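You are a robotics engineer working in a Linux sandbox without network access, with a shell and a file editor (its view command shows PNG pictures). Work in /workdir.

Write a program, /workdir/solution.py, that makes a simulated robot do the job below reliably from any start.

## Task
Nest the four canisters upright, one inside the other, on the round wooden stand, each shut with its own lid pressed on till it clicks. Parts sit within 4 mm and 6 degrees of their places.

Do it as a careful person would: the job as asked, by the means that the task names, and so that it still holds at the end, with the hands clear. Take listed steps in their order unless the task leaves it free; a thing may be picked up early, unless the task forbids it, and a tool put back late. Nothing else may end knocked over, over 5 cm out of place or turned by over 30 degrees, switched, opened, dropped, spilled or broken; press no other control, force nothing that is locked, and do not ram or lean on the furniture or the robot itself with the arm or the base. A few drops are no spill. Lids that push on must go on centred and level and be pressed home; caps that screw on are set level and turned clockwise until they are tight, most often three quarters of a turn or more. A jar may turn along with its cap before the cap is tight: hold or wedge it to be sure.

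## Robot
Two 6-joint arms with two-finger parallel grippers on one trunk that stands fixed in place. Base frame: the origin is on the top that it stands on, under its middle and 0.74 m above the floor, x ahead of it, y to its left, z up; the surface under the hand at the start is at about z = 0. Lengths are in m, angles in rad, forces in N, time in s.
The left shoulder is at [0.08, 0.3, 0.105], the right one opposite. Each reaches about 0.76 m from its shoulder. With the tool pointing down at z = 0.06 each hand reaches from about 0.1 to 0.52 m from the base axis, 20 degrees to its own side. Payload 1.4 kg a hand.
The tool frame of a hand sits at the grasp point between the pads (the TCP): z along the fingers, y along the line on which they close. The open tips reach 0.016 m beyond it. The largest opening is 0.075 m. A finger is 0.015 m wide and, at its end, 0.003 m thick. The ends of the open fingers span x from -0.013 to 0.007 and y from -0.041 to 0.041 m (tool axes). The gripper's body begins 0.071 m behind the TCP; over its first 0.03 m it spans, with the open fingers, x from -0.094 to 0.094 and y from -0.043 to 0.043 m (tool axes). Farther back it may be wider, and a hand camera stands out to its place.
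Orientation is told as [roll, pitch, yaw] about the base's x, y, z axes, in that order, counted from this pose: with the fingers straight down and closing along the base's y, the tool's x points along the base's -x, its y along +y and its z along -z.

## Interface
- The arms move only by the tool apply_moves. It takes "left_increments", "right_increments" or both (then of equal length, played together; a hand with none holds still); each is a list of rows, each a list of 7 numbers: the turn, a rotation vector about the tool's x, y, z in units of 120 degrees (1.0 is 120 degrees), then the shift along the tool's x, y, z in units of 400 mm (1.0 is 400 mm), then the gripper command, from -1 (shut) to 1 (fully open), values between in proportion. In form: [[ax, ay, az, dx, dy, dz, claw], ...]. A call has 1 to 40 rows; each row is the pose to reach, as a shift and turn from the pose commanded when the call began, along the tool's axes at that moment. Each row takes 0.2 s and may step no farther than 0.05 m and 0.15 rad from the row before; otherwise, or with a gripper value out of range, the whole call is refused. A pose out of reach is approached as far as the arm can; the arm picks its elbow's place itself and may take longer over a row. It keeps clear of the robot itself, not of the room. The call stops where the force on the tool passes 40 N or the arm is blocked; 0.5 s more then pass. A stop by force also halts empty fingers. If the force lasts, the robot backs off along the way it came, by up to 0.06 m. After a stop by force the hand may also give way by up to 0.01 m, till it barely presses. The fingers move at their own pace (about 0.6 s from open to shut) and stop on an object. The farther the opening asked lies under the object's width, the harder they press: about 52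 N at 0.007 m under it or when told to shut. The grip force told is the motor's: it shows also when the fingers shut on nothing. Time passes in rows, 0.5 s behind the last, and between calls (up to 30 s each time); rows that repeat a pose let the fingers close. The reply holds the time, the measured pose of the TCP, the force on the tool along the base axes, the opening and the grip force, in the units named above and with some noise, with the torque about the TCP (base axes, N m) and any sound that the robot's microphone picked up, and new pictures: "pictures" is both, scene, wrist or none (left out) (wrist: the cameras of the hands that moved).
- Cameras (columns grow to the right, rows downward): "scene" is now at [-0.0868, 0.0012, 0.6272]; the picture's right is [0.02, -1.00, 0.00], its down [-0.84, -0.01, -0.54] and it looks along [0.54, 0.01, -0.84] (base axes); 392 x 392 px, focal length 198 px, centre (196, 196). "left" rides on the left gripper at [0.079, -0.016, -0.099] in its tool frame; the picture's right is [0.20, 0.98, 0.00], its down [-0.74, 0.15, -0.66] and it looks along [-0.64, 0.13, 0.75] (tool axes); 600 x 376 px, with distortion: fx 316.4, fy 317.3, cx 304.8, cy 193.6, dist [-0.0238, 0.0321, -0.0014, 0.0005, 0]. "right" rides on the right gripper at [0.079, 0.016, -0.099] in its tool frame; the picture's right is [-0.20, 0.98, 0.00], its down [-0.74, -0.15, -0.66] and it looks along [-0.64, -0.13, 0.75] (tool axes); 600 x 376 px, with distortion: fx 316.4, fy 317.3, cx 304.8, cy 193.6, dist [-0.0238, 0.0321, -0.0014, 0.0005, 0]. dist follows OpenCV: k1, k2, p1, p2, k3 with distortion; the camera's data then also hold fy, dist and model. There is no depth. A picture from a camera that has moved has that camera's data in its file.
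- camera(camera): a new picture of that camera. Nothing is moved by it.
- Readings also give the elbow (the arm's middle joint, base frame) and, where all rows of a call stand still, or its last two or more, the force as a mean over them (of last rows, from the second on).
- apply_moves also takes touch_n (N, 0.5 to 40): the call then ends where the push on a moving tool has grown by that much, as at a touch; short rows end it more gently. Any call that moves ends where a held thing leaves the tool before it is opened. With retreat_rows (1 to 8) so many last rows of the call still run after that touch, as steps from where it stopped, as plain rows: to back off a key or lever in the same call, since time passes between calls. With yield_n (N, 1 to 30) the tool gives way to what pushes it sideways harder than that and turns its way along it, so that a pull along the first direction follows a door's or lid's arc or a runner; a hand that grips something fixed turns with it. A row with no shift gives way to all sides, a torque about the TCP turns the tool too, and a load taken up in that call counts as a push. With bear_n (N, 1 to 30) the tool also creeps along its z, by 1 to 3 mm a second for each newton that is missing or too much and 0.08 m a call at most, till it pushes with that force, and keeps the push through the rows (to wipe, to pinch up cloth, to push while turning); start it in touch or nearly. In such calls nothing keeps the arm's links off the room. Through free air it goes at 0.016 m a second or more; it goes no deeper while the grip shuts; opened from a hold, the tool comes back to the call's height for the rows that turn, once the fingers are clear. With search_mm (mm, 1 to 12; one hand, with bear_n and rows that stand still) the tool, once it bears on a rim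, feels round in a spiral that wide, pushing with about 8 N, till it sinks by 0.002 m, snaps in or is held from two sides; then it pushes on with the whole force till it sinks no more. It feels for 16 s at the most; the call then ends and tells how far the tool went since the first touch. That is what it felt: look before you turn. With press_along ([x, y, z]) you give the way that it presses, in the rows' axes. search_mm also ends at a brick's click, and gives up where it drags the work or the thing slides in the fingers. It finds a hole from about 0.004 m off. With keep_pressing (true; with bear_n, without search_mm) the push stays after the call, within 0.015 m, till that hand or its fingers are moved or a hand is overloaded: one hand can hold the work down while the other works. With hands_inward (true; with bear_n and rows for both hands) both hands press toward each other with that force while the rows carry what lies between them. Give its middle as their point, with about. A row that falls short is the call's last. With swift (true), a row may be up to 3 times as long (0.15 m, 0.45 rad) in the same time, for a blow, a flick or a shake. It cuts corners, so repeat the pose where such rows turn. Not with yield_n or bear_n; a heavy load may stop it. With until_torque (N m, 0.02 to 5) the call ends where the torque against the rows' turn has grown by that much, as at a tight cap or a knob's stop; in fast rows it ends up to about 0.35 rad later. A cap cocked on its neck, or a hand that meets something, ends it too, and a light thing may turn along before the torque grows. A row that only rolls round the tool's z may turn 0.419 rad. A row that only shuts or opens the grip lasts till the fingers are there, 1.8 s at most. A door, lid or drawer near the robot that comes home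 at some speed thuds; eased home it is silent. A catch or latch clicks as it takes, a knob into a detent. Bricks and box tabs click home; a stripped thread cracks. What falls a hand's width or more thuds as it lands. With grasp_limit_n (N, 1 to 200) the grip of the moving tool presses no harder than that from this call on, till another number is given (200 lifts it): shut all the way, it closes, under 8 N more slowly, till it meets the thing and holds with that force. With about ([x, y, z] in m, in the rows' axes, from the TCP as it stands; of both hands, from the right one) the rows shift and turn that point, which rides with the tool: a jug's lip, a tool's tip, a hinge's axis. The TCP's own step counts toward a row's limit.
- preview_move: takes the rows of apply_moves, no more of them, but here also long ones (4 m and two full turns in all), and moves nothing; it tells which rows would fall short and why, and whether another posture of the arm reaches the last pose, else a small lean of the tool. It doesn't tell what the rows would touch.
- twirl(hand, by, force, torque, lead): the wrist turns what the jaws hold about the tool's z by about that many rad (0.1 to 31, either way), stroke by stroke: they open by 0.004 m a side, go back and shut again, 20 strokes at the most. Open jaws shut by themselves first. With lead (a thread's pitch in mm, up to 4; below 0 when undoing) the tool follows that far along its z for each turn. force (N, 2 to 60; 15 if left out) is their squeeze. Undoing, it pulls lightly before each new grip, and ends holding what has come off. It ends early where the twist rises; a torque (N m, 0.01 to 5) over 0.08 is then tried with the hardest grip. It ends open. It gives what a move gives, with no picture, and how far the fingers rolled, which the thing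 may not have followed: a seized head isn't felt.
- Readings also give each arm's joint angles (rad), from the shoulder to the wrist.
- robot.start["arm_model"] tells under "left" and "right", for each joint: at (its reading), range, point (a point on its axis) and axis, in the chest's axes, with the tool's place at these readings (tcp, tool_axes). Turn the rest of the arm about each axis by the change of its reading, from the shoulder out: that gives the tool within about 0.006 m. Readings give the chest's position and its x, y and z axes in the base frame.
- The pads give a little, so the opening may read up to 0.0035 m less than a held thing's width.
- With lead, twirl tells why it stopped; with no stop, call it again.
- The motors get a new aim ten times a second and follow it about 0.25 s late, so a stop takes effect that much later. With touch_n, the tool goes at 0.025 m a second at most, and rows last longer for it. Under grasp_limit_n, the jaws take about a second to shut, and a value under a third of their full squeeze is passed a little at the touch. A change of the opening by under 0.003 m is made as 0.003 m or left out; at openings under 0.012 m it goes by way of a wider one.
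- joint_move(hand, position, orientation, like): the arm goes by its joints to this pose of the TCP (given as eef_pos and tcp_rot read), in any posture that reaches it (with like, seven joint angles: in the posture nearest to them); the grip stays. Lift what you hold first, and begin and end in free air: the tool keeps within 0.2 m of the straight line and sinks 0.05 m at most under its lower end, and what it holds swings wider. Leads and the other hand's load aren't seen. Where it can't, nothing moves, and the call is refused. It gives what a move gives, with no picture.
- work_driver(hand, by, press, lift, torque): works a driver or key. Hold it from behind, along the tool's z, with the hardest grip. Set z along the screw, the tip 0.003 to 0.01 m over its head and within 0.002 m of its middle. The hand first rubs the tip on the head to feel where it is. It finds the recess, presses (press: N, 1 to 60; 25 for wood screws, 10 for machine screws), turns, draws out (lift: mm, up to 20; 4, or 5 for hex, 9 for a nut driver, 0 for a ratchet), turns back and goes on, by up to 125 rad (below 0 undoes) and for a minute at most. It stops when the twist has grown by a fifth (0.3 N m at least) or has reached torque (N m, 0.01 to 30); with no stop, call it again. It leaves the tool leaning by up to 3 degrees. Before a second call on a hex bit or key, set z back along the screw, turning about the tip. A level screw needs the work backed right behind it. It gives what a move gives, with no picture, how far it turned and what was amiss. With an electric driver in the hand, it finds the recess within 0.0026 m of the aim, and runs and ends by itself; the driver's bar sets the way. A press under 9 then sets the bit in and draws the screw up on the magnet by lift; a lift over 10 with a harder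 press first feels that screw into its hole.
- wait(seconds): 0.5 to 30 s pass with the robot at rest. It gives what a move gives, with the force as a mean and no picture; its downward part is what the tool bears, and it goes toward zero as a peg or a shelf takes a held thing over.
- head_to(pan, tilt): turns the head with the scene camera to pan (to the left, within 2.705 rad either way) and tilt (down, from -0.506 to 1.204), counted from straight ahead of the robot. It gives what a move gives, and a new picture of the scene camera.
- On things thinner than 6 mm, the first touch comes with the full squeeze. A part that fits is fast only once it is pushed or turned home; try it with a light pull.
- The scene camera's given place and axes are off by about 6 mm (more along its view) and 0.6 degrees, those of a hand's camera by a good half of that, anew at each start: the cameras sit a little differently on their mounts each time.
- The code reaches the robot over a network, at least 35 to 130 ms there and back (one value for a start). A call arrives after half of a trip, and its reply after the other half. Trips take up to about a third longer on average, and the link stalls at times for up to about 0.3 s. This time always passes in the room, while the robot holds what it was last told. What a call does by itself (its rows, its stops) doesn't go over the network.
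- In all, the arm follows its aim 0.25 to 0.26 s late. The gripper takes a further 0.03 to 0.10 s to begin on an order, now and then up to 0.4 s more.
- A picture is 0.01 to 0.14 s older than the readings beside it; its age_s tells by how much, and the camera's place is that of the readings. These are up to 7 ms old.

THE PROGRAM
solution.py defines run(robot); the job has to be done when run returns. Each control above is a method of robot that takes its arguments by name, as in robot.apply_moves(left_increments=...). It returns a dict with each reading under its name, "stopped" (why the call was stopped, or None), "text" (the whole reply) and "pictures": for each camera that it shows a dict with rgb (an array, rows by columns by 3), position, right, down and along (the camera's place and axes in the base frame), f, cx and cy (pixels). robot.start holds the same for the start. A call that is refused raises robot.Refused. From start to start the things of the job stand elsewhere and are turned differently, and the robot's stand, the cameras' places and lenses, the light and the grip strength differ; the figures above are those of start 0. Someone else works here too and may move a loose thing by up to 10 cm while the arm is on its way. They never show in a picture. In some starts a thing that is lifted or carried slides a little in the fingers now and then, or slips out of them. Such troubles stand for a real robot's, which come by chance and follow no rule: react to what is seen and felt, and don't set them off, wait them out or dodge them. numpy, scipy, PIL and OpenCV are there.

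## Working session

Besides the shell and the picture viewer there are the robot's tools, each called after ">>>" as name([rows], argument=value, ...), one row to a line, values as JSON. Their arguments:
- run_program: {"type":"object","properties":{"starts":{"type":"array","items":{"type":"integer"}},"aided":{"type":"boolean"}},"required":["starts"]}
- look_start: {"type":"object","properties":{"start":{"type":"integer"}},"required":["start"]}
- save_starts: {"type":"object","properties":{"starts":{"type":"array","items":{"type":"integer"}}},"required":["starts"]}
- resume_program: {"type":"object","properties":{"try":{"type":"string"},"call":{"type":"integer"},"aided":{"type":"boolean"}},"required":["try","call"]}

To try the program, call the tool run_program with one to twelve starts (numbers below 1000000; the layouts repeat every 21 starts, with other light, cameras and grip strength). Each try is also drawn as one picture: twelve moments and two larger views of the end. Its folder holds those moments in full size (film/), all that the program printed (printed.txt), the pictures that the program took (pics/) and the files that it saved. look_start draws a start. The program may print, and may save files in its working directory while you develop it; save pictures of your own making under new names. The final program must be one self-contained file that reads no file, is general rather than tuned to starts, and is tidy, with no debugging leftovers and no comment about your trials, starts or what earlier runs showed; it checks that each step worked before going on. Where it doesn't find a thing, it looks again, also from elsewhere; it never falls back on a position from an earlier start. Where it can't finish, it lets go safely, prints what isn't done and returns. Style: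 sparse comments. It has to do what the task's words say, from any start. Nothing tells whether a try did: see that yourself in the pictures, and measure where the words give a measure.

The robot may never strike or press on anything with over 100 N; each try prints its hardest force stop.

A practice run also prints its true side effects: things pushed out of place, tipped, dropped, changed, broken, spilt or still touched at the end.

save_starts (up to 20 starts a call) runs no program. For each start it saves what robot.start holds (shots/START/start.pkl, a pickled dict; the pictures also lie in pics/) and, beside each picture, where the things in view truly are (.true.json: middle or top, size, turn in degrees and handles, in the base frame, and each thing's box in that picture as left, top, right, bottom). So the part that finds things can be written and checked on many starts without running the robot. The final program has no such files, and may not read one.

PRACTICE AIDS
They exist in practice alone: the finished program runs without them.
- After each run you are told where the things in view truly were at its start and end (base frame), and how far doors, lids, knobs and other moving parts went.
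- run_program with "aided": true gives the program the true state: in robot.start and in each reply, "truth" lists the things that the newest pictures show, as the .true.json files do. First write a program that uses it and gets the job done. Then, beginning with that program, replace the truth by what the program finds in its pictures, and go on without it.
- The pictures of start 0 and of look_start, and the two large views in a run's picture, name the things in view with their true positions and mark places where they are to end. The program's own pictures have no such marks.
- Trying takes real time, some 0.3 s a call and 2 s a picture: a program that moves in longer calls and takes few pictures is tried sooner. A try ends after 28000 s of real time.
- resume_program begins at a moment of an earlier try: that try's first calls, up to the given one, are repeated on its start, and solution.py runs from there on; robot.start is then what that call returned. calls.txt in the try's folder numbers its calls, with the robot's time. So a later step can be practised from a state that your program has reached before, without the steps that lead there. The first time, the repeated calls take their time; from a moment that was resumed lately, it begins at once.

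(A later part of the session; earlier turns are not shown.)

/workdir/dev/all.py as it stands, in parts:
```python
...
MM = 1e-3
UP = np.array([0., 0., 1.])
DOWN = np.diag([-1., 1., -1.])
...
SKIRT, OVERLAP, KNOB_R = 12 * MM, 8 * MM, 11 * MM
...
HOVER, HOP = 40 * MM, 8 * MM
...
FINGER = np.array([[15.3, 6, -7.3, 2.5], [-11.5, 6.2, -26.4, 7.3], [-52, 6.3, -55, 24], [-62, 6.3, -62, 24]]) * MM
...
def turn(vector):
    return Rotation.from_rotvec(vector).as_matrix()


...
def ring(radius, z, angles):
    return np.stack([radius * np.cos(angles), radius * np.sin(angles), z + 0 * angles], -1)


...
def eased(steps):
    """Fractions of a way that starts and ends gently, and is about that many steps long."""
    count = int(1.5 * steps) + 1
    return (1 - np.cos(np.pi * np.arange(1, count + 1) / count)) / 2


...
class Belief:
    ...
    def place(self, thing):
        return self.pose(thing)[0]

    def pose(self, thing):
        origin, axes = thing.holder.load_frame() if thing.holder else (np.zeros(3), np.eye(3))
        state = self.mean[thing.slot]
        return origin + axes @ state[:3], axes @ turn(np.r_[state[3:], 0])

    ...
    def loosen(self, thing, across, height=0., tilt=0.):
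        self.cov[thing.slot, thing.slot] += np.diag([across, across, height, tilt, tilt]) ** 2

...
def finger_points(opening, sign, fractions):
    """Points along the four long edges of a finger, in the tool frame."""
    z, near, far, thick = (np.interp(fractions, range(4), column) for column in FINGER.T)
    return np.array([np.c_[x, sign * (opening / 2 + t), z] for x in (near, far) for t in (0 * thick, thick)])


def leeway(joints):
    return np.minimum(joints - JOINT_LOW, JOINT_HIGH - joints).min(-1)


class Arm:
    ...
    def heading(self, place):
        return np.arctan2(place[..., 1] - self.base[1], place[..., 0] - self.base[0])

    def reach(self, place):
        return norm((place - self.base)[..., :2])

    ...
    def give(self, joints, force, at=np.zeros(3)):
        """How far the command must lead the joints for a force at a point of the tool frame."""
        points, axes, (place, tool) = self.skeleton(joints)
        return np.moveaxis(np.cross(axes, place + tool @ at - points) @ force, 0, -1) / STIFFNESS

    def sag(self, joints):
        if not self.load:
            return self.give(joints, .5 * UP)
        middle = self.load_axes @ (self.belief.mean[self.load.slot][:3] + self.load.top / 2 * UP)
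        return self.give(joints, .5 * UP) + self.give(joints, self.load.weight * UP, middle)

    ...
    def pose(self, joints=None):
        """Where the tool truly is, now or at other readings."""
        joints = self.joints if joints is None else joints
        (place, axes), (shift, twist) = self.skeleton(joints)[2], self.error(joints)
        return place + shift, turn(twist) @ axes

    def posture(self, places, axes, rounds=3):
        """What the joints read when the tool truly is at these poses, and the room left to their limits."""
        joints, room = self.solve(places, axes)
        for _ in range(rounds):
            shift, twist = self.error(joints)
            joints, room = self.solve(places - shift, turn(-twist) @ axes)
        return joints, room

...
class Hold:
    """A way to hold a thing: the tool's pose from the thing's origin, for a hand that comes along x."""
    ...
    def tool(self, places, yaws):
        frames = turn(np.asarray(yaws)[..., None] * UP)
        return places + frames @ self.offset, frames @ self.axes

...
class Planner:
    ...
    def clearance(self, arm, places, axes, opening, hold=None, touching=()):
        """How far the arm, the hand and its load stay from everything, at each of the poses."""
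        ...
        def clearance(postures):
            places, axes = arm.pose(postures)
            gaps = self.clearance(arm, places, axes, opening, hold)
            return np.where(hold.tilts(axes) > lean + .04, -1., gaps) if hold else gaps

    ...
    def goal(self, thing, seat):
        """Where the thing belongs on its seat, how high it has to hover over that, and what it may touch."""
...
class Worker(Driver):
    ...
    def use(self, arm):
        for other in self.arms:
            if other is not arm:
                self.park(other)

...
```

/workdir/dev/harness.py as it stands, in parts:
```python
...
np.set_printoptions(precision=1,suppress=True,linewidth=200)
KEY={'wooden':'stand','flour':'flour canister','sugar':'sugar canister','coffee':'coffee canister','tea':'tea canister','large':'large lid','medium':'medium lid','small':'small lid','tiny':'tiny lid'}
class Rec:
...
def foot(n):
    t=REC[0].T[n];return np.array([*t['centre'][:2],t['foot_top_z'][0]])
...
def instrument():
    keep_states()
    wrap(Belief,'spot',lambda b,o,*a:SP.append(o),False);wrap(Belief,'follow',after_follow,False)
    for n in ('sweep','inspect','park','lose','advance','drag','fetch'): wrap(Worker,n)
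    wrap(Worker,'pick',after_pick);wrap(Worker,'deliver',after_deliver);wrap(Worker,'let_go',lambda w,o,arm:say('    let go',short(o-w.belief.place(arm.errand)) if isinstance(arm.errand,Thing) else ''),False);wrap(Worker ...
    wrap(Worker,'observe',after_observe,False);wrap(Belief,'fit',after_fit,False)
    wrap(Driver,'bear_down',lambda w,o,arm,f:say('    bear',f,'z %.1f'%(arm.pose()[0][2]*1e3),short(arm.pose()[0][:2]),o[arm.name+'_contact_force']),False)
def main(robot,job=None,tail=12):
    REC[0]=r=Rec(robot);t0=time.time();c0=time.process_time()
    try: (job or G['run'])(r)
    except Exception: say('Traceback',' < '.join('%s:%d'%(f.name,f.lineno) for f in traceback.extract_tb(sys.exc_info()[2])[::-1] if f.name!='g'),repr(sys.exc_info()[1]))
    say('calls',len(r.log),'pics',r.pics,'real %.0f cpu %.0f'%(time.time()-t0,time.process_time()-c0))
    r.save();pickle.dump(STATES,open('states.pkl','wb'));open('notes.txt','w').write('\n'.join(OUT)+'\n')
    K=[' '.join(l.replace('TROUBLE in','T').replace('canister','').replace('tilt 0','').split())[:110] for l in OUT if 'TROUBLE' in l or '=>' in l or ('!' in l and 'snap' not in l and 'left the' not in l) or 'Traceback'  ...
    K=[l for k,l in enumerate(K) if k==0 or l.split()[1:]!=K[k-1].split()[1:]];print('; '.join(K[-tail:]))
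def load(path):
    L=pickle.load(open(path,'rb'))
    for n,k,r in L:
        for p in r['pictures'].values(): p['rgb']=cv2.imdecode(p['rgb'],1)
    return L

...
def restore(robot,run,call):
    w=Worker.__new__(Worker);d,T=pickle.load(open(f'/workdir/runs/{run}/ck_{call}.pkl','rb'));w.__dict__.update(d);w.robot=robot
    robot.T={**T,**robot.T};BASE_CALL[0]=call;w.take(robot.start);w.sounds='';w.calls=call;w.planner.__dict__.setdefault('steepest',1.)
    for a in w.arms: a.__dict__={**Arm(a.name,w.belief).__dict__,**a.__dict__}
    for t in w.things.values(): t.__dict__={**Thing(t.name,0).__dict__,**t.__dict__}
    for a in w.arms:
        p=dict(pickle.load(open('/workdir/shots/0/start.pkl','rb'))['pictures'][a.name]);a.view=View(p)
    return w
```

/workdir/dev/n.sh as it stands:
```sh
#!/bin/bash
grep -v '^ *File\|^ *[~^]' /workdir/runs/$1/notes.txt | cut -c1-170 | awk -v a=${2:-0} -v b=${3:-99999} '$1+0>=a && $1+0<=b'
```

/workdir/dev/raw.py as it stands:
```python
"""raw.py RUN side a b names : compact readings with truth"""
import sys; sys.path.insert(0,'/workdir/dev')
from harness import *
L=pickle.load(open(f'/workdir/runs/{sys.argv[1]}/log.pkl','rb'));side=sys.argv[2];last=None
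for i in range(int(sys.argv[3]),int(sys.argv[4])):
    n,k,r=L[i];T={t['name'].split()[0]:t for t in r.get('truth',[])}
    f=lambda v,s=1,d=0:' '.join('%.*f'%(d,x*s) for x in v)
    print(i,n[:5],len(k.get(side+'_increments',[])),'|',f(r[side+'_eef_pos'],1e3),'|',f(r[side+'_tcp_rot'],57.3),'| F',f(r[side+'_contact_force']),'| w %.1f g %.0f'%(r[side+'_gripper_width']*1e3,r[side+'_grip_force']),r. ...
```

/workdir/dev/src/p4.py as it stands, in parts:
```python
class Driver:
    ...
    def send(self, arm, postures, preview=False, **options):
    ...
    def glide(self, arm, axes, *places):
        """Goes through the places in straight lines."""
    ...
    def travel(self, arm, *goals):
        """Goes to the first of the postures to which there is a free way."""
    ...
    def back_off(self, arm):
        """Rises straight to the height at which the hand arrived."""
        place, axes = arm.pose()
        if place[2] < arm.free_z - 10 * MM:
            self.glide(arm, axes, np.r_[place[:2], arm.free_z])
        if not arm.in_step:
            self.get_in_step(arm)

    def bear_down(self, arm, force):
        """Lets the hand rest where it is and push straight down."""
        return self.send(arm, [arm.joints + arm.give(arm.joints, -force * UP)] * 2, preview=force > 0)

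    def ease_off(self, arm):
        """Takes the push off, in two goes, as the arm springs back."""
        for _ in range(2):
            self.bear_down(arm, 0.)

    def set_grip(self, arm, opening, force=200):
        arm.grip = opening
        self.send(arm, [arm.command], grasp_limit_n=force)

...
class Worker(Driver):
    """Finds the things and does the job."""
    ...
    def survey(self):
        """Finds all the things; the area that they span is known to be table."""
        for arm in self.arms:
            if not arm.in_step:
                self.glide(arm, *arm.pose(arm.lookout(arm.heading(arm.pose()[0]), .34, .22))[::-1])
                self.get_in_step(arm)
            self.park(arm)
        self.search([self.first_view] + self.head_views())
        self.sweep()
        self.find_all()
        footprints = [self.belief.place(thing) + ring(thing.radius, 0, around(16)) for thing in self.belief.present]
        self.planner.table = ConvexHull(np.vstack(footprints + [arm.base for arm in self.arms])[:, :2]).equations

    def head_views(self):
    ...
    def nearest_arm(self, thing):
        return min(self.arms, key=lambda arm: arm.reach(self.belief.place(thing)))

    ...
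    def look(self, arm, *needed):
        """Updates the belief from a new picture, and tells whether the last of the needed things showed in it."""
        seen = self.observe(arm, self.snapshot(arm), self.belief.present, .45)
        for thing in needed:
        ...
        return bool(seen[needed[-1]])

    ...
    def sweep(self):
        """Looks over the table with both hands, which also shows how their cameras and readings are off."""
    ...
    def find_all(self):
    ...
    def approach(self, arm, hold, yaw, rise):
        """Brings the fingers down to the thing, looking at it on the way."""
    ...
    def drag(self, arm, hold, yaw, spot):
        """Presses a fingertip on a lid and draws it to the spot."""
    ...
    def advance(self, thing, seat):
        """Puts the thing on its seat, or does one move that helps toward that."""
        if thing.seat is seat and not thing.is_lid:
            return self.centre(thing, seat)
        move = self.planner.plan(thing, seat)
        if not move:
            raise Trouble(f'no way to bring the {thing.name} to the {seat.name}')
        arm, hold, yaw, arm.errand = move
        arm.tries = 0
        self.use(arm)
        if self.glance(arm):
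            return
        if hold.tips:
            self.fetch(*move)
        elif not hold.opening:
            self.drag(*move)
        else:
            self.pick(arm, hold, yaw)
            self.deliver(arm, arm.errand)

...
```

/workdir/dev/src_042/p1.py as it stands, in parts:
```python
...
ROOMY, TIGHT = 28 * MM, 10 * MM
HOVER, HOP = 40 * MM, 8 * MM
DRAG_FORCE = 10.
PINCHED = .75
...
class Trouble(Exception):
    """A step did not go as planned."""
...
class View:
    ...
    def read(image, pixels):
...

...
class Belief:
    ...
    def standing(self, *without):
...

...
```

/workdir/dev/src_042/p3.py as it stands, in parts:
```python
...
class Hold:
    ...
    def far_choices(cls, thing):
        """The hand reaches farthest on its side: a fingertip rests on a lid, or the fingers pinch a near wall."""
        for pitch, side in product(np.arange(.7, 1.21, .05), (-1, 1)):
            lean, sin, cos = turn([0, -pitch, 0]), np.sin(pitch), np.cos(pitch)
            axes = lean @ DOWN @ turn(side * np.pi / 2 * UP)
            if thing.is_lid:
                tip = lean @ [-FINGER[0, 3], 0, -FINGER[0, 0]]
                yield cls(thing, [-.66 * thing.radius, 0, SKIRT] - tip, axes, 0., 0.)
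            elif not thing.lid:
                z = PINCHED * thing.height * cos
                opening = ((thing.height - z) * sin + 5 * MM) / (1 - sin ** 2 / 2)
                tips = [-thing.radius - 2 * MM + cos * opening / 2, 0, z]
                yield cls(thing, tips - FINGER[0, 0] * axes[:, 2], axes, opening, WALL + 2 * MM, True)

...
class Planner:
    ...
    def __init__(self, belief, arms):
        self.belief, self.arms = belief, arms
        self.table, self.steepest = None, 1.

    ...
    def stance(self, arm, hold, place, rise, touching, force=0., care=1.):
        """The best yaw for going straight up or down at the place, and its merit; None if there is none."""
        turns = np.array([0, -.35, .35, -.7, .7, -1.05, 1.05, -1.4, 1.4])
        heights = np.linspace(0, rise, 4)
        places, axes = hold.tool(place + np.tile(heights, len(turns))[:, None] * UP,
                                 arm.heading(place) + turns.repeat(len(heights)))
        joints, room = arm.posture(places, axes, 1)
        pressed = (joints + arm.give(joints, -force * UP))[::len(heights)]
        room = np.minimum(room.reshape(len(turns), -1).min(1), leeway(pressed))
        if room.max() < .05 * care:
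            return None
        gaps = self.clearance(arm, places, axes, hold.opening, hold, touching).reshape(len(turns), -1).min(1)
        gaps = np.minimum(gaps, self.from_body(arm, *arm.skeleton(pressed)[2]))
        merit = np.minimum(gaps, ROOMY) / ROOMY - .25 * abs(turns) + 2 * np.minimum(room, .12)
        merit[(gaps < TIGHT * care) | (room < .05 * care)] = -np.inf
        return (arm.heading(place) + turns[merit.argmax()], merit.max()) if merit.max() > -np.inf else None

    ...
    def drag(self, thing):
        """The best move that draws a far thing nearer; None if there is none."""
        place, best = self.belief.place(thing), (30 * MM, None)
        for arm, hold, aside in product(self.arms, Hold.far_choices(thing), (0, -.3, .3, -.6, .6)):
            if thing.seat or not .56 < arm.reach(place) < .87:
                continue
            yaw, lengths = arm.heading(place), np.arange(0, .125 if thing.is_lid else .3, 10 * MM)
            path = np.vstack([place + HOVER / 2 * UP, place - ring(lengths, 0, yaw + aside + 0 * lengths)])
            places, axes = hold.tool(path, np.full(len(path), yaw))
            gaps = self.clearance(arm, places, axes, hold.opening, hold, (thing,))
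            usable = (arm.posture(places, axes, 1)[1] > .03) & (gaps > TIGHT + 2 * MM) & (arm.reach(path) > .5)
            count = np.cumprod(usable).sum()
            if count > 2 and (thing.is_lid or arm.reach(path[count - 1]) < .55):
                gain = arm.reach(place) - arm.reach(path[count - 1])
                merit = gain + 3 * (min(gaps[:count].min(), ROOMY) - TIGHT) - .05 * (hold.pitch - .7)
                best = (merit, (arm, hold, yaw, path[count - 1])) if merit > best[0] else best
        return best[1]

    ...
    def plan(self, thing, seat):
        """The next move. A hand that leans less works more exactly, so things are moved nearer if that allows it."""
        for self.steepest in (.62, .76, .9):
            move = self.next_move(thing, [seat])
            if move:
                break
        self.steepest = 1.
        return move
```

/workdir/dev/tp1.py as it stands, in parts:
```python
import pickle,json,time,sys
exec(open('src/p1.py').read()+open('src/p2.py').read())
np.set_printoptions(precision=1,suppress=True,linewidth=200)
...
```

```bash
cd /workdir/dev; ./n.sh 043_start77 185 208 | cut -c1-150; python raw.py 043_start77 right 198 207 small 2>&1 | cut -c1-220; python raw.py 043_start77 right 238 246 small 2>&1 | cut -c1-220; python - <<'E'
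from harness import *
L=load('/workdir/runs/043_start77/log.pkl')
print(L[228][2]['text']);print(L[228][2]['stopped'])
for i in (226,227,228,229,241,242): print(i,np.round(L[i][2]['right_joint angles'],3).tolist())
E
```

```text
186     MISS small lid 4/-3/3.5 off by 111
186     see med+64/86/1.1 sma-4/-3/3.5
186 lose small lid
186 park left
186 park right
189 search [2]
189     found [('sma', 28)]
189 inspect small lid
189 park left
191     see sma+64/90/18.8
191 advance small lid coffee
191 park left
192 drag right small lid p1.05 y0 -0.132 [ 718.6 -351.7   -0. ]
195     see sma+48/62/1.6
200     see sma+49/56/0.2
203     bear 10.0 z 15.0 [ 779.3 -395.9] [-0.8, 1.1, 9.7]
205     bear 0.0 z 10.4 [ 672.2 -349.2] [-0.1, 0.7, 1.1]
206     bear 0.0 z 10.6 [ 672.2 -349.7] [0.6, 0.2, 0.6]
208 inspect small lid
208 park left
198 apply 6 | 783 -383 30 | 61 -2 -99 | F 3 -0 1 | w 0.0 g 42   sma(822 -393 0 t0)
199 apply 6 | 782 -382 27 | 60 -2 -99 | F -6 1 1 | w 0.0 g 42   sma(822 -393 0 t0)
200 apply 1 | 782 -382 27 | 60 -2 -99 | F -2 -1 2 | w 0.0 g 42   sma(822 -393 0 t0)
201 apply 3 | 783 -383 24 | 60 -2 -99 | F -1 1 0 | w 0.0 g 42   sma(822 -393 0 t0)
202 apply 6 | 782 -383 21 | 60 -1 -99 | F -0 1 0 | w 0.0 g 42   sma(822 -393 0 t0)
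203 apply 5 | 780 -382 13 | 59 -2 -99 | F -1 1 10 | w 0.0 g 42   sma(822 -393 0 t0)
204 apply 18 | 669 -337 2 | 58 -2 -99 | F 7 -2 6 | w 0.0 g 42   sma(822 -393 0 t0)
205 apply 5 | 671 -339 8 | 59 -2 -99 | F -0 1 1 | w 0.0 g 42   sma(822 -393 0 t0)
206 apply 2 | 671 -340 8 | 59 -2 -100 | F 1 0 1 | w 0.0 g 42   sma(822 -393 0 t0)
238 apply 5 | 782 -383 24 | 57 -2 -99 | F -1 -0 1 | w 0.0 g 0   sma(822 -393 0 t0)
239 apply 1 | 782 -383 24 | 57 -2 -99 | F -1 1 1 | w 0.0 g 0   sma(822 -393 0 t0)
240 apply 2 | 783 -383 22 | 57 -2 -99 | F 4 -0 0 | w 0.0 g 0   sma(822 -393 0 t0)
241 apply 5 | 780 -381 14 | 56 -2 -99 | F 3 -1 9 | w 0.0 g 0   sma(823 -393 0 t0)
242 apply 19 | 670 -330 14 | 56 -1 -98 | F 5 -2 9 | w 0.0 g 0   sma(716 -344 0 t0)
243 apply 5 | 673 -332 20 | 57 -2 -98 | F -1 -1 0 | w 0.0 g 0   sma(716 -344 0 t0)
244 apply 2 | 674 -333 21 | 58 -1 -98 | F 1 -0 0 | w 0.0 g 0   sma(716 -344 0 t0)
245 apply 4 | 672 -334 21 | 56 -1 -98 | F 2 -0 -2 | w 0.0 g 0   sma(715 -344 0 t0)

stopped in row 7 (right hand): the force on the tool passed its limit at 41 N (the readings are from after the stop); the commanded pose is now the measured one
226 [-0.175, 1.25, 0.0, 0.75, 0.098, 1.569, 1.538]
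227 [-0.175, 1.255, 0.0, 0.752, 0.108, 1.566, 1.536]
228 [-0.166, 1.129, 0.0, 1.009, -0.017, 1.557, 1.538]
229 [-0.168, 1.121, 0.0, 0.988, 0.058, 1.557, 1.538]
241 [-0.175, 1.292, 0.0, 0.635, 0.227, 1.566, 1.534]
242 [-0.113, 0.77, 0.0, 1.66, -0.267, 1.599, 1.559]
```

```bash
cd /workdir/runs; for r in $(grep -l ' drag ' */notes.txt | cut -d/ -f1); do echo "$r: $(awk '/ drag (left|right)/{printf "%s %s %s;",$1,$4,$6} /MISS.*lid.*off by/{printf "MISS%s ",$NF} /TROUBLE in drag/{printf "T(%s %s %s) ",$5,$6,$7}' $r/notes.txt)"; done | cut -c1-400
```

```text
025_start11: 65 tea y21;
025_start14: 184 small p1.10;MISS130 207 small p1.10;MISS128 229 small p1.00;MISS160 252 small p1.00;MISS159 274 small p1.00;MISS147 297 small p0.90;MISS153 319 small p0.90;MISS152 343 small p0.90;MISS154 365 small p0.90;MISS155 388 small p0.90;MISS152 410 small p0.90;MISS144 431 small p0.90;MISS144 453 small p0.90;MISS143 475 small p0.90;MISS144 497 small p0.90;MISS143 519 small p0.90;MISS144 541
030_start11: 189 small p0.70;
033_start11: 178 small p0.70;
033_start14: MISS105 174 small p1.05;194 small p0.70;
033_start5: 387 large p0.70;
034_start10: MISS8 139 small p0.75;
043_start68: 336 large p0.70;
043_start73: 137 small p0.75;
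043_start77: 167 small p1.05;MISS111 192 small p1.05;MISS112 217 small p1.05;T(stopped in row) 231 small p1.00;250 small p0.70;
```

```bash
cd /workdir/dev; ./n.sh 043_start77 120 186 | grep -v ' see ' | cut -c1-150 | tail -40; cat raw.py
```

```text
130     stays stand 0.00/-1.00 err 6
130     stays sugar 0.00/-1.00 err 5
130     held [  1.   -0.  -63.2   0.6   0.8] planned [  1.    0.  -65.1] w 22.6 lag [  4.1   4.8 -11.1   9.3  -3.6   1.8]
130 deliver right coffee
143     let go [-0.  -0.5  3.9]
145 advance tea coffee
145 park left
147     check tea true [ 0. -1.  4.] tilt 0 believed [-0.1 -0.7  4. ]
147     => tea [ 0. -1.  4.] tilt 0 nudges 0
147 advance small lid coffee
147 park left
148     stays flour 0.00/-1.00 err 6
148     stays coffee 0.16/0.02 err 6
148 pick right sugar p0.05 y-61 0.297
159     stays coffee 0.14/0.07 err 6
159     held [  6.7  58.8 -89.1  -3.8  -5.6] planned [  3.2  61.  -89.8] w 5.1 lag [-1.9 -0.9 -8.4  3.   3.7  0.4]
159 deliver right [180.  40.   0.]
164     let go 
166 advance small lid coffee
166 park left
167     stays coffee 0.19/0.12 err 6
167     stays large lid 0.19/0.12 err 7
167     stays medium lid 0.19/0.12 err 7
167 drag right small lid p1.05 y0 -0.132 [ 719.5 -351.5   -0. ]
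178     bear 10.0 z 15.0 [ 781.9 -395.9] [0.0, 0.8, 10.4]
180     bear 0.0 z 10.5 [ 673.3 -349.9] [-2.0, -0.1, 0.8]
181     bear 0.0 z 10.6 [ 673.3 -350.3] [0.3, 0.8, 1.6]
183 inspect small lid
183 park left
186     MISS small lid 4/-3/3.5 off by 111
186 lose small lid
186 park left
186 park right
"""raw.py RUN side a b names : compact readings with truth"""
import sys; sys.path.insert(0,'/workdir/dev')
from harness import *
L=pickle.load(open(f'/workdir/runs/{sys.argv[1]}/log.pkl','rb'));side=sys.argv[2];last=None
for i in range(int(sys.argv[3]),int(sys.argv[4])):
    n,k,r=L[i];T={t['name'].split()[0]:t for t in r.get('truth',[])}
    f=lambda v,s=1,d=0:' '.join('%.*f'%(d,x*s) for x in v)
    print(i,n[:5],len(k.get(side+'_increments',[])),'|',f(r[side+'_eef_pos'],1e3),'|',f(r[side+'_tcp_rot'],57.3),'| F',f(r[side+'_contact_force']),'| w %.1f g %.0f'%(r[side+'_gripper_width']*1e3,r[side+'_grip_force']),r.get('heard') or '',(r['stopped'] or '')[:60],' '.join('%s(%s t%d)'%(x[:3],f([*T[x]['centre'][:2],T[x]['foot_top_z'][0]],1e3),T[x]['tilt']) for x in sys.argv[5:] if x in T))
```

```bash
cd /workdir/dev; ls ../runs/043_start77/ck_1[4-9]*; grep -v preview ../runs/043_start77/calls.txt | sed -n '166,168p'; python raw.py 033_start14 right 183 190 small | cut -c1-200; cat > xdrag.py <<'E'
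from harness import *
import harness
def job(r,run,call,cases,name='small lid',where=None):
    w=restore(r,run,call);thing=w.things[name];arm=w.nearest_arm(thing);w.use(arm)
    for pitch,side,force,opening,frac in cases:
        lean=turn([0,-pitch,0]);axes=lean@DOWN@turn(side*np.pi/2*UP);tip=lean@[-FINGER[0,3]-opening/2,0,-FINGER[0,0]]
        hold=Hold(thing,np.array([-frac*thing.radius,0,SKIRT])-tip,axes,opening,0.)
        yaw=arm.heading(w.belief.place(thing))
        try:
            w.belief.loosen(thing,3*MM)
            w.approach(arm,hold,yaw,HOVER/2)
            start=w.belief.place(thing);t0=foot(name);w.bear_down(arm,force);tip0=arm.pose()[0]
            out=[]
            for a,b in ((0,-10*MM),(-10*MM,0)):
                path=start+ring(a+(b-a)*eased(2),0,yaw+0*eased(2))
                postures=arm.posture(*hold.tool(path,np.full(len(path),yaw)))[0]
                push=force*(.5*ring(np.sign(b-a),0,yaw)-UP)
                rep=w.send(arm,postures+arm.sag(postures)+arm.give(postures,push),pictures='wrist')
                d=ring(1,0,yaw)
                out.append('tip %.1f lid %.1f F %s tilt %s'%((arm.pose()[0]-tip0)@d*1e3,(foot(name)-t0)@d*1e3,rep[arm.name+'_contact_force'],r.T[name]['tilt']))
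            w.ease_off(arm);w.back_off(arm)
            print(pitch,side,force,opening,frac,out)
        except Trouble as e:
            print(pitch,side,force,'T',str(e)[:60]);w.back_off(arm)
E
cat > ../solution.py <<'E'
import sys; sys.path.insert(0,'/workdir/dev')
import harness,xdrag
harness.instrument()
def run(robot):
    harness.main(robot,lambda r:xdrag.job(r,'043_start77',166,[(1.05,-1,10,0,.6),(1.05,-1,5,0,.6),(1.05,-1,3,0,.6),(1.05,-1,15,0,.6),(1.0,-1,10,0,.6),(1.0,-1,5,0,.6),(1.1,-1,10,0,.6),(1.1,-1,5,0,.6)]),3)
E
python - <<'E'
from harness import *
d,T=pickle.load(open('/workdir/runs/043_start77/ck_166.pkl','rb'));w=Worker.__new__(Worker);w.__dict__.update(d)
m=w.planner.drag(w.things['small lid']);print(m[1].pitch,np.round(m[1].axes,2).tolist(), np.round(turn([0,-1.05,0])@DOWN@turn(-np.pi/2*UP),2).tolist())
E
```

```text
../runs/043_start77/ck_145.pkl
../runs/043_start77/ck_147.pkl
../runs/043_start77/ck_166.pkl
172 388.6 s joint_move
173 390.1 s head_to
174 391.1 s apply_moves
183 apply 6 | 779 -383 23 | -60 2 81 | F -3 -0 1 | w 0.0 g 41   sma(825 -394 0 t0)
184 apply 6 | 781 -383 25 | -60 2 81 | F -3 1 2 | w 0.0 g 41   sma(825 -394 0 t0)
185 apply 5 | 778 -381 16 | -59 1 81 | F -4 0 9 | w 0.0 g 41   sma(825 -394 0 t0)
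186 apply 18 | 671 -444 15 | -59 2 80 | F 5 2 8 | w 0.0 g 41   sma(726 -446 0 t0)
187 apply 5 | 675 -442 21 | -60 2 80 | F -1 1 1 | w 0.0 g 41   sma(726 -446 0 t0)
188 apply 2 | 675 -442 22 | -60 2 80 | F -1 0 -0 | w 0.0 g 41   sma(726 -446 0 t0)
189 apply 5 | 673 -443 22 | -59 2 80 | F -0 0 -1 | w 0.0 g 41   sma(725 -446 0 t0)
1.0500000000000003 [[-0.0, 0.5, 0.87], [1.0, 0.0, 0.0], [-0.0, 0.87, -0.5]] [[-0.0, -0.5, 0.87], [-1.0, 0.0, 0.0], [-0.0, -0.87, -0.5]]
```

```bash
cd /workdir/dev; cat > ../solution.py <<'E'
import sys; sys.path.insert(0,'/workdir/dev')
import harness,xdrag
harness.instrument()
def run(robot):
    harness.main(robot,lambda r:xdrag.job(r,'043_start77',166,[(1.05,1,10,0,.6),(1.05,1,5,0,.6),(1.05,1,3,0,.6),(1.05,1,15,0,.6),(1.0,1,10,0,.6),(1.0,1,5,0,.6),(1.1,1,10,0,.6),(1.1,1,5,0,.6),(1.05,-1,10,0,.6),(1.05,-1,5,0,.6),(1.1,-1,10,0,.6),(1.1,-1,5,0,.6)]),3)
E
```

```text
(no output)
```

>>> resume_program(try="043_start77", call=172, aided=true)

```text
start 77: the program ran to its end; ended at 674 s after 204 calls; force stops 0; side effects: none; picture: runs/044_start77/film.png
truly, at the start (base frame, m): wooden stand middle [0.407, -0.159, 0.011], turned 135.0 degrees; flour canister middle [0.418, -0.505, 0.062], turned -138.0 degrees; sugar canister middle [0.243, -0.307, 0.048], turned -24.0 degrees; coffee canister middle [0.168, -0.107, 0.035], turned -57.0 degrees; large canister lid middle [0.341, 0.085, 0.014], turned 51.0 degrees; medium canister lid middle [0.612, -0.241, 0.014], turned 58.0 degrees; small canister lid middle [0.825, -0.394, 0.014], turned -131.0 degrees; tiny canister lid middle [0.195, 0.181, 0.014], turned 39.0 degrees
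truly, at the end (base frame, m): wooden stand middle [0.407, -0.159, 0.011], turned 135.0 degrees; flour canister middle [0.418, -0.505, 0.062], turned -138.0 degrees; sugar canister middle [0.175, 0.044, 0.048], turned 27.0 degrees; coffee canister middle [0.168, -0.107, 0.035], turned -57.0 degrees; large canister lid middle [0.341, 0.085, 0.014], turned 51.0 degrees; medium canister lid middle [0.612, -0.241, 0.014], turned 58.0 degrees; small canister lid middle [0.828, -0.394, 0.014], turned -131.0 degrees; tiny canister lid middle [0.168, -0.108, 0.052], turned -38.0 degrees
1.05 1 10 0 0.6 ['tip -9.3 lid 0.0 F [5.5, -0.3, 8.6] tilt 0', 'tip 1.3 lid 0.0 F [-5.9, 1.2, 7.7] tilt 0']
1.05 1 5 0 0.6 ['tip -8.1 lid -1.1 F [5.9, -1.0, 3.2] tilt 0', 'tip -1.0 lid -0.1 F [-5.9, 1.1, 3.3] tilt 0']
1.05 1 3 0 0.6 ['tip -7.5 lid -1.0 F [11.2, -1.7, 1.5] tilt 0', 'tip -0.5 lid 1.1 F [-0.1, 0.3, 0.8] tilt 0']
1.05 1 15 0 0.6 ['tip -10.5 lid 0.0 F [6.6, -0.8, 13.7] tilt 0', 'tip 2.4 lid 0.0 F [-7.9, 1.1, 12.2] tilt 0']
1.0 1 10 0 0.6 ['tip -9.8 lid 0.0 F [7.7, -1.4, 8.6] tilt 0', 'tip 1.7 lid 0.0 F [-3.7, 0.9, 7.1] tilt 0']
1.0 1 5 0 0.6 ['tip -9.5 lid 0.0 F [10.0, -1.9, 2.6] tilt 0', 'tip -1.1 lid 1.0 F [-3.9, 1.4, 3.7] tilt 0']
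1.1 1 10 0 0.6 ['tip -8.9 lid 0.0 F [6.0, -1.1, 9.3] tilt 0', 'tip 1.2 lid 0.0 F [-5.1, 1.2, 7.3] tilt 0']
1.1 1 5 0 0.6 ['tip -8.8 lid 0.0 F [6.8, -0.3, 3.6] tilt 0', 'tip -0.9 lid 0.0 F [-8.4, 1.7, 3.6] tilt 0']
1.05 -1 10 0 0.6 ['tip -8.7 lid 0.0 F [6.0, -0.7, 8.2] tilt 0', 'tip 1.9 lid 0.0 F [-7.6, 0.0, 6.8] tilt 0']
1.05 -1 5 0 0.6 ['tip -8.3 lid 0.0 F [5.4, 0.0, 3.9] tilt 0', 'tip -0.5 lid 1.0 F [-6.5, 1.2, 3.3] tilt 0']
1.1 -1 10 0 0.6 ['tip -9.2 lid 0.0 F [5.4, -1.1, 9.4] tilt 0', 'tip 0.8 lid 0.0 F [-5.6, 0.2, 6.8] tilt 0']
1.1 -1 5 0 0.6 ['tip -8.0 lid 0.0 F [6.6, -0.7, 2.8] tilt 0', 'tip -0.4 lid 0.0 F [-5.8, -0.7, 3.3] tilt 0']
358 calls 193 pics 48 real 238 cpu 5
```

```bash
cd /workdir/dev; python raw.py 025_start14 right 305 314 small | cut -c1-150; cat > xdrag.py <<'E'
from harness import *
import harness
def job(r,run,call,cases,name='medium lid',L=22*MM):
    w=restore(r,run,call);thing=w.things[name];arm=w.nearest_arm(thing);w.use(arm)
    for pitch,roll,force,opening,limit in cases:
        axes=turn([0,-pitch,0])@DOWN@turn(np.radians(roll)*UP)
        corners=np.vstack([finger_points(max(opening,0),s,[0]).reshape(-1,3) for s in (-1,1)])@axes.T
        low=corners[corners[:,2]<corners[:,2].min()+.5*MM].mean(0)
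        hold=Hold(thing,np.array([-.42*thing.radius,0,SKIRT])-low,axes,opening,0.)
        yaw=arm.heading(w.belief.place(thing))
        try:
            w.belief.loosen(thing,3*MM)
            w.set_grip(arm,opening,limit)
            start=w.belief.place(thing)
            w.travel(arm,arm.posture(*hold.tool(start+20*MM*UP,yaw))[0])
            w.glide(arm,*hold.tool(start,yaw)[::-1])
            t0=foot(name);w.bear_down(arm,force);tip0=arm.pose()[0]
            out=[]
            for a,b in ((0,-L),(-L,0)):
                path=start+ring(a+(b-a)*eased(2),0,yaw+0*eased(2))
                postures=arm.posture(*hold.tool(path,np.full(len(path),yaw)))[0]
                push=force*(.5*ring(np.sign(b-a),0,yaw)-UP)
                rep=w.send(arm,postures+arm.sag(postures)+arm.give(postures,push),pictures='wrist')
                d=ring(1,0,yaw)
                out.append('%.0f/%.0f'%((arm.pose()[0]-tip0)@d*1e3,(foot(name)-t0)@d*1e3))
            w.belief.mean[thing.slot][:2]+=(foot(name)-t0)[:2]
            w.ease_off(arm);w.back_off(arm)
            print(pitch,roll,force,opening,limit,'g%.0f'%rep[arm.name+'_grip_force'],*out)
        except Trouble as e:
            print(pitch,roll,force,'T',str(e)[:60]);w.back_off(arm)
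E
cat > ../solution.py <<'E'
import sys; sys.path.insert(0,'/workdir/dev')
import harness,xdrag
harness.instrument()
C=[(p,90,10,0,200) for p in (.8,.9,.95,1.0,1.05,1.1)]+[(1.05,r,10,0,200) for r in (70,80,100,110)]+[(1.05,90,f,0,200) for f in (4,20)]+[(1.05,90,10,0,3),(1.05,90,10,.005,200)]
def run(robot):
    harness.main(robot,lambda r:xdrag.job(r,'043_start77',166,C),3)
E
```

```text
305 apply 6 | 757 -377 25 | -52 2 82 | F -2 -0 1 | w 0.0 g 43   sma(800 -391 0 t0)
306 apply 2 | 757 -377 24 | -52 2 82 | F 0 -0 2 | w 0.0 g 43   sma(800 -391 0 t0)
307 apply 24 | 597 -364 12 | -50 2 82 | F 4 -1 1 | w 0.0 g 43   sma(800 -391 0 t0)
308 apply 2 | 598 -364 14 | -50 2 82 | F 1 1 -1 | w 0.0 g 43   sma(800 -391 0 t0)
309 apply 2 | 598 -365 14 | -50 2 82 | F -0 -0 0 | w 0.0 g 43   sma(800 -391 0 t0)
310 apply 6 | 595 -364 27 | -49 2 82 | F 1 0 -2 | w 0.0 g 43   sma(800 -391 0 t0)
311 apply 4 | 592 -364 28 | -48 2 82 | F 1 -1 -2 | w 0.0 g 43   sma(800 -391 0 t0)
312 apply 27 | 608 -337 147 | -47 -17 66 | F -4 -1 -1 | w 0.0 g 44   sma(800 -391 0 t0)
313 apply 26 | 553 -361 173 | -4 -29 -5 | F -4 0 -2 | w 0.0 g 43   sma(800 -391 0 t0)
```

>>> resume_program(try="043_start77", call=172, aided=true)

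```text
start 77: the program ran to its end; ended at 564 s after 139 calls; force stops 0; side effects: none; picture: runs/045_start77/film.png
truly, at the start (base frame, m): wooden stand middle [0.407, -0.159, 0.011], turned 135.0 degrees; flour canister middle [0.418, -0.505, 0.062], turned -138.0 degrees; sugar canister middle [0.243, -0.307, 0.048], turned -24.0 degrees; coffee canister middle [0.168, -0.107, 0.035], turned -57.0 degrees; large canister lid middle [0.341, 0.085, 0.014], turned 51.0 degrees; medium canister lid middle [0.612, -0.241, 0.014], turned 58.0 degrees; small canister lid middle [0.825, -0.394, 0.014], turned -131.0 degrees; tiny canister lid middle [0.195, 0.181, 0.014], turned 39.0 degrees
truly, at the end (base frame, m): wooden stand middle [0.407, -0.159, 0.011], turned 135.0 degrees; flour canister middle [0.418, -0.505, 0.062], turned -138.0 degrees; sugar canister middle [0.175, 0.044, 0.048], turned 27.0 degrees; coffee canister middle [0.168, -0.107, 0.035], turned -57.0 degrees; large canister lid middle [0.341, 0.085, 0.014], turned 51.0 degrees; medium canister lid middle [0.644, -0.246, 0.014], turned 57.0 degrees; small canister lid middle [0.825, -0.394, 0.014], turned -131.0 degrees; tiny canister lid middle [0.168, -0.108, 0.052], turned -38.0 degrees
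0.8 90 10 0 200 g42 -20/-19 5/-13
0.9 90 10 0 200 g42 -21/0 3/1
0.95 90 10 0 200 g42 -21/-16 2/2
1.0 90 10 0 200 g42 -20/0 2/18
1.05 90 10 0 200 g42 -21/-9 2/10
1.1 90 10 0 200 g42 -21/-14 1/0
1.05 70 10 0 200 g42 -20/-9 2/6
1.05 80 10 0 200 g42 -21/-10 1/6
1.05 100 10 0 200 g42 -20/-11 2/1
1.05 110 10 0 200 g42 -21/-11 1/2
1.05 90 4 0 200 g42 -19/-15 0/-2
1.05 90 20 T stopped in row 5 (right hand): the arm was blocked (hand on 
1.05 90 10 0 3 g41 -20/-13 2/2
1.05 90 10 0.005 200 g0 -21/-21 2/1
271 ! stopped in row 5 (right hand): the arm was blocked (hand on something outside); the commanded pose is no; 291 calls 126 pics 27 real 179 cpu 2
```

```bash
cd /workdir/dev; cat > ../solution.py <<'E'
import sys; sys.path.insert(0,'/workdir/dev')
import harness,xdrag
harness.instrument()
C=[(p,r,10,.005,200) for p,r in ((.7,90),(.8,90),(.9,90),(.95,90),(1.0,90),(1.05,90),(1.1,90),(1.0,-90),(1.05,-90),(1.1,-90))]+[(p,90,f,.005,200) for p in (1.0,1.05,1.1) for f in (3,6)]+[(p,90,6,0,200) for p in (.9,1.0,1.05,1.1)]
def run(robot):
    harness.main(robot,lambda r:xdrag.job(r,'043_start77',166,C),3)
E
```

```text
(no output)
```

>>> resume_program(try="043_start77", call=172, aided=true)

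```text
start 77: the program ran to its end; ended at 650 s after 203 calls; force stops 0; side effects: none; picture: runs/046_start77/film.png
truly, at the start (base frame, m): wooden stand middle [0.407, -0.159, 0.011], turned 135.0 degrees; flour canister middle [0.418, -0.505, 0.062], turned -138.0 degrees; sugar canister middle [0.243, -0.307, 0.048], turned -24.0 degrees; coffee canister middle [0.168, -0.107, 0.035], turned -57.0 degrees; large canister lid middle [0.341, 0.085, 0.014], turned 51.0 degrees; medium canister lid middle [0.612, -0.241, 0.014], turned 58.0 degrees; small canister lid middle [0.825, -0.394, 0.014], turned -131.0 degrees; tiny canister lid middle [0.195, 0.181, 0.014], turned 39.0 degrees
truly, at the end (base frame, m): wooden stand middle [0.404, -0.157, 0.011], turned 133.0 degrees; flour canister middle [0.418, -0.505, 0.062], turned -138.0 degrees; sugar canister middle [0.175, 0.044, 0.048], turned 27.0 degrees; coffee canister middle [0.168, -0.107, 0.035], turned -57.0 degrees; large canister lid middle [0.341, 0.085, 0.014], turned 51.0 degrees; medium canister lid middle [0.641, -0.25, 0.014], turned 58.0 degrees; small canister lid middle [0.825, -0.394, 0.014], turned -131.0 degrees; tiny canister lid middle [0.168, -0.108, 0.052], turned -38.0 degrees
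0.7 90 10 0.005 200 g0 -20/-19 6/5
0.8 90 10 0.005 200 g0 -20/-17 4/4
0.9 90 10 0.005 200 g0 -21/-19 3/2
0.95 90 10 0.005 200 g0 -20/-19 2/1
1.0 90 10 0.005 200 g0 -21/-19 1/2
1.05 90 10 0.005 200 g0 -22/-21 1/1
1.1 90 10 0.005 200 g0 -21/-20 1/1
1.0 -90 10 0.005 200 g0 -19/-17 3/2
1.05 -90 10 0.005 200 g0 -22/-20 0/0
1.1 -90 10 0.005 200 g0 -22/-19 1/1
1.0 90 3 0.005 200 g0 -17/-16 1/2
1.0 90 6 0.005 200 g0 -19/-19 1/1
1.05 90 3 0.005 200 g0 -18/-17 1/-0
1.05 90 6 0.005 200 g0 -21/-20 -1/-1
1.1 90 3 0.005 200 g0 -18/-17 -0/0
1.1 90 6 0.005 200 g0 -19/-19 -0/-0
0.9 90 6 0 200 g43 -20/0 2/3
1.0 90 6 0 200 g43 -19/-13 0/4
1.05 90 6 0 200 g43 -20/-17 -1/-1
1.1 90 6 0 200 g43 -19/-17 1/-1
349 calls 184 pics 40 real 272 cpu 3
```

```bash
cd /workdir/dev; python - <<'E'
import re
def sub(f,a,b):
    s=open(f).read();assert s.count(a)==1,(f,a,s.count(a));open(f,'w').write(s.replace(a,b))
sub('src/p1.py','DRAG_FORCE = 10.','DRAG_FORCE, DRAG_OPENING = 6., 5 * MM')
sub('src/p3.py','''                tip = lean @ [-FINGER[0, 3], 0, -FINGER[0, 0]]
                yield cls(thing, [-.66 * thing.radius, 0, SKIRT] - tip, axes, 0., 0.)''','''                tip = lean @ [-FINGER[0, 3] - DRAG_OPENING / 2, 0, -FINGER[0, 0]]
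                yield cls(thing, [-.66 * thing.radius, 0, SKIRT] - tip, axes, DRAG_OPENING, 0.)''')
sub('src/p4.py','elif not hold.opening:','elif not hold.width:')
sub('src/p3.py','self.table, self.steepest = None, 1.','self.table, self.steepest, self.tight = None, 1., TIGHT')
sub('src/p3.py','merit[(gaps < TIGHT * care) | (room < .05 * care)]','merit[(gaps < self.tight * care) | (room < .05 * care)]')
sub('src/p3.py','''(gaps > TIGHT + 2 * MM) & (arm.reach(path) > .5)''','''(gaps > self.tight + MM) & (arm.reach(path) > .5)''')
sub('src/p3.py','''        for self.steepest in (.62, .76, .9):''','''        for self.steepest, self.tight in ((.62, TIGHT), (.76, TIGHT), (.9, TIGHT), (.9, TIGHT / 2)):''')
sub('src/p3.py','''        self.steepest = 1.
        return move''','''        self.steepest, self.tight = 1., TIGHT
        return move''')
sub('src/p4.py','''        if not move:
            raise Trouble(f'no way to bring''','''        if not move:
            thing.confirmed = seat.confirmed = False
            raise Trouble(f'no way to bring''')
sub('src/p4.py','''        self.sweep()
        self.find_all()
''','''        self.sweep()
        for thing in self.belief.standing():  # What is far away needs a closer look.
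            thing.confirmed &= self.nearest_arm(thing).reach(self.belief.place(thing)) < .66
        self.find_all()
''')
sub('harness.py',"w.planner.__dict__.setdefault('steepest',1.)","w.planner.__dict__.setdefault('steepest',1.);w.planner.__dict__.setdefault('tight',TIGHT)")
E
./n.sh 043_start81 47 100 | cut -c1-160; python raw.py 043_start81 left 58 72 tiny 2>&1 | cut -c1-200
```

```text
 47     see 
 47     see 
 47     see 
 47     see sma+66/91/5.8 tea+72/61/5.6 med+71/90/14.3
 47     see sma+70/94/5.7 med+70/92/1.4
 47     see sma+68/88/2.4 tea+67/48/2.2 med+71/93/1.5 flo+75/73/8.4 sta+70/63/4.6
 47     see tea+67/47/1.1 flo+70/60/0.8
 47     see 
 47     see 
 47     see lar+69/94/6.3 tin+65/91/17.2 cof+71/61/15.0
 47     see sta+42/70/10.0 lar+69/94/10.0 cof+72/83/4.2 tin+62/91/1.8
 47     see med+61/86/3.9 sta+61/59/2.6 lar+70/90/0.7 flo+59/39/3.3 cof+71/63/0.9 sug+72/52/5.1
 47     see med+70/93/1.0 sta+61/65/0.4 sma+53/75/2.2 flo+61/33/1.4 tea+65/67/1.1 sug+71/57/1.8
 47     see med+71/92/0.6 sma+58/84/1.0 flo+70/38/1.8
 47     see sma+70/89/1.2 tea+62/56/2.6 flo+70/42/1.6
 47     see sta+58/75/2.2 flo+74/51/1.6 tea+63/49/1.6 sug+74/67/1.7
 47     see sta+61/86/1.4 cof+70/61/1.5 flo+61/43/0.8 sug+75/59/2.7
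 47     see lar+64/86/1.1 cof+65/49/1.2 tin+66/91/1.0 sug+74/44/1.3
 47 advance tiny lid tea
 47 park left
 48 pick right tiny lid p0.33 y-0 -1.177
 51     see tin+61/89/2.0
 54     see tin+51/35/0.5
 58     see tin+46/1/5.0
 59     held [  6.5  -0.4 -31.6   9.9 -37.9] planned [  3.9   0.  -31.9] w 21.8 lag [-0.9 -7.4 -2.6  4.9 -2.3  1.7]
 59 deliver right tea
 62     see tin+50/40/2.5 tea+54/41/1.0
 64     see tin+54/43/1.2 tea+51/53/1.8 flo+58/36/0.7
 66    TROUBLE in deliver the hand is held up
 67 unload right
 67 deliver right tea
 67    TROUBLE in deliver no room to put the tiny lid down
 67 unload right
 67 deliver right tea
 67    TROUBLE in deliver no room to put the tiny lid down
 67 unload right
 67 deliver right tea
 67    TROUBLE in deliver no room to put the tiny lid down
 67 unload right
 67 deliver right [180.   0.   0.]
 70     see tin+52/2/4.8 sma+59/80/1.2 tea+70/69/2.2
 73     let go [-286.7  -13.9    1.1]
 75 advance tiny lid tea
 75 park right
 78 pick left tiny lid p0.33 y-0 -1.188
 82     MISS tiny lid 3/3/0.5 off by 75
 82     see tin-3/3/0.5 sma+68/90/1.8 med+67/91/0.6 tea+52/60/1.9
 82    TROUBLE in grasp the tiny lid is not where it was
 82 inspect tiny lid
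 82 park right
 84     MISS tiny lid 5/0/2.1 off by 75
 84     see tin-5/0/2.1 sma+68/91/0.9 med+70/92/0.1 tea+65/47/0.9 sta+58/45/2.3
 84 lose tiny lid
 84 park left
 86 park right
 88 search [2]
 88     found [('tin', 4)]
 88 inspect tiny lid
 88 park right
 91     see tin+68/88/2.8 sma+71/90/0.8 med+72/94/0.5 tea+68/65/1.2
 91 advance tiny lid tea
 91 park right
 92 pick left tiny lid p0.60 y-0 -2.798
 95     see tin+46/51/2.2
 98     see tin+49/31/0.3
58 apply 0 | 43 520 210 | 0 -14 94 | F -0 -0 0 | w 75.1 g 0   tin(234 -721 29 t1)
59 head_ 0 | 43 520 210 | 0 -14 94 | F 0 1 -1 | w 75.1 g 0   tin(234 -721 29 t1)
60 apply 0 | 43 520 210 | 0 -14 94 | F -0 0 1 | w 75.1 g 0   tin(517 -325 174 t12)
61 apply 0 | 43 520 210 | 0 -14 94 | F 0 1 -0 | w 75.1 g 0   tin(409 55 72 t1)
62 apply 0 | 43 520 210 | 0 -14 94 | F 0 1 1 | w 75.1 g 0   tin(409 55 72 t1)
63 apply 0 | 43 520 210 | 0 -14 94 | F -1 1 0 | w 75.1 g 0   tin(478 -10 69 t2)
64 apply 0 | 43 520 210 | 0 -14 94 | F 1 1 0 | w 75.1 g 0   tin(478 -10 69 t2)
65 apply 0 | 43 520 210 | 0 -14 94 | F 0 0 1 | w 75.1 g 0   tin(454 13 58 t4)
66 apply 0 | 43 520 210 | 0 -14 94 | F 1 -0 0 | w 75.1 g 0   tin(453 12 50 t5)
67 joint 0 | 43 520 210 | 0 -14 94 | F -0 -1 0 | w 75.1 g 0   tin(454 13 55 t5)
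68 apply 0 | 43 520 211 | 0 -14 94 | F 0 0 1 | w 75.1 g 0   tin(283 32 159 t3)
69 apply 0 | 43 520 211 | 0 -14 94 | F 0 0 0 | w 75.1 g 0   tin(175 1 42 t3)
70 apply 0 | 43 520 211 | 0 -14 94 | F -0 1 -1 | w 75.1 g 0   tin(175 1 42 t3)
71 apply 0 | 43 520 211 | 0 -14 94 | F 0 -0 0 | w 75.1 g 0   tin(175 6 4 t0)
```

```bash
cd /workdir/dev; python raw.py 043_start81 right 62 69 tiny tea 2>&1 | cut -c1-200; python - <<'E'
from harness import *
np.set_printoptions(precision=3,suppress=True,linewidth=200)
L=load('/workdir/runs/043_start81/log.pkl')
for i in range(62,69): print(i,np.round(L[i][2]['right_joint angles'],3).tolist(),repr(L[i][2]['text'][:200]))
S=pickle.load(open('/workdir/runs/043_start81/states.pkl','rb'))
for i,a,fn,d in S:
    if i in (64,70):
        w=Worker.__new__(Worker);dd,T=pickle.loads(d);w.__dict__.update(dd);w.planner.tight=TIGHT;arm=w.arms[1];P=w.planner;B=w.belief
        print(i,[(t.name[:3],B.place(t).round(3).tolist()) for t in B.present],B.mean[arm.load.slot])
        h=arm.hold();place,rise,touching=P.goal(arm.load,w.things['tea canister'])
        turns = np.array([0, -.35, .35, -.7, .7, -1.05, 1.05, -1.4, 1.4]);heights = np.linspace(0, rise, 4)
        places, axes = h.tool(place + np.tile(heights, len(turns))[:, None] * UP,arm.heading(place) + turns.repeat(len(heights)))
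        j,room=arm.posture(places, axes, 1);g=P.clearance(arm, places, axes, h.opening, h, touching).reshape(9,-1).min(1)
        pressed=(j+arm.give(j,-28*UP))[::4]
        print(h.pitch,room.reshape(9,-1).min(1),leeway(pressed),g,j[0],sep='\n')
E
```

```text
62 apply 1 | 404 53 106 | 4 -18 33 | F -3 -3 -2 | w 21.8 g 9   tin(409 55 72 t1) tea(461 20 0 t0)
63 apply 17 | 475 -13 102 | 3 -17 34 | F 1 2 1 | w 21.8 g 9   tin(478 -10 69 t2) tea(461 20 0 t0)
64 apply 1 | 475 -13 102 | 3 -17 34 | F 2 1 1 | w 21.8 g 8   tin(478 -10 69 t2) tea(461 20 0 t0)
65 apply 5 | 450 14 93 | 3 -15 33 | F -2 -3 0 | w 22.1 g 12   tin(454 13 58 t4) tea(461 20 0 t0)
66 apply 1 | 450 12 87 | 3 -14 33 | F 2 2 -0 | w 22.4 g 13   tin(453 12 50 t5) tea(461 20 0 t0)
67 joint 0 | 450 13 91 | 3 -14 33 | F 3 2 1 | w 22.4 g 13   tin(454 13 55 t5) tea(461 20 0 t0)
68 apply 34 | 278 29 194 | 3 -16 48 | F 3 3 2 | w 22.4 g 13   tin(283 32 159 t3) tea(461 20 0 t0)
62 [0.782, 0.84, 0.0, 0.707, 1.283, 1.573, 0.197] ''
63 [0.59, 1.026, 0.0, 0.365, 1.452, 1.525, -0.002] ''
64 [0.59, 1.026, 0.0, 0.365, 1.452, 1.525, -0.002] ''
65 [0.66, 1.047, 0.0, 0.36, 1.473, 1.543, 0.08] ''
66 [0.656, 1.035, 0.0, 0.408, 1.449, 1.541, 0.08] ''
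67 [0.66, 1.037, 0.0, 0.391, 1.457, 1.541, 0.08] ''
68 [0.965, 0.457, 0.0, 0.967, 1.436, 1.553, 0.126] ''
64 [('sta', [0.405, -0.357, 0.0]), ('flo', [0.528, -0.147, -0.0]), ('sug', [0.654, -0.452, 0.0]), ('cof', [0.469, -0.563, -0.0]), ('tea', [0.467, 0.015, -0.0]), ('lar', [0.267, -0.572, 0.0]), ('med', [0.262, -0.162, 0.0]), ('sma', [0.326, 0.001, -0.0]), ('tin', [0.489, -0.013, 0.067])] [ 0.007 -0.001 -0.032  0.014 -0.046]
0.28033106821193116
[ 0.013 -0.03   0.011 -0.063 -0.048 -0.137 -0.118 -0.226 -0.206]
[ 0.227  0.182  0.216  0.078  0.15  -0.129  0.015 -0.195 -0.174]
[ 0.052  0.058  0.049  0.053  0.022  0.042 -0.004  0.039 -0.005]
[0.665 0.91  0.721 1.215 1.55  0.082]
70 [('sta', [0.405, -0.357, 0.0]), ('flo', [0.528, -0.147, -0.0]), ('sug', [0.654, -0.452, 0.0]), ('cof', [0.469, -0.563, -0.0]), ('tea', [0.467, 0.015, -0.0]), ('lar', [0.267, -0.572, 0.0]), ('med', [0.262, -0.162, 0.0]), ('sma', [0.327, 0.001, -0.0]), ('tin', [0.182, 0.0, 0.04])] [ 0.007 -0.001 -0.033  0.013 -0.048]
0.27848405262574233
[ 0.002 -0.03  -0.03  -0.064 -0.049 -0.137 -0.118 -0.225 -0.205]
[ 0.211  0.164  0.199  0.048  0.129 -0.129 -0.027 -0.195 -0.173]
[ 0.051  0.057  0.049  0.053  0.022  0.042 -0.004  0.039 -0.004]
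[0.663 0.927 0.689 1.233 1.548 0.083]
```

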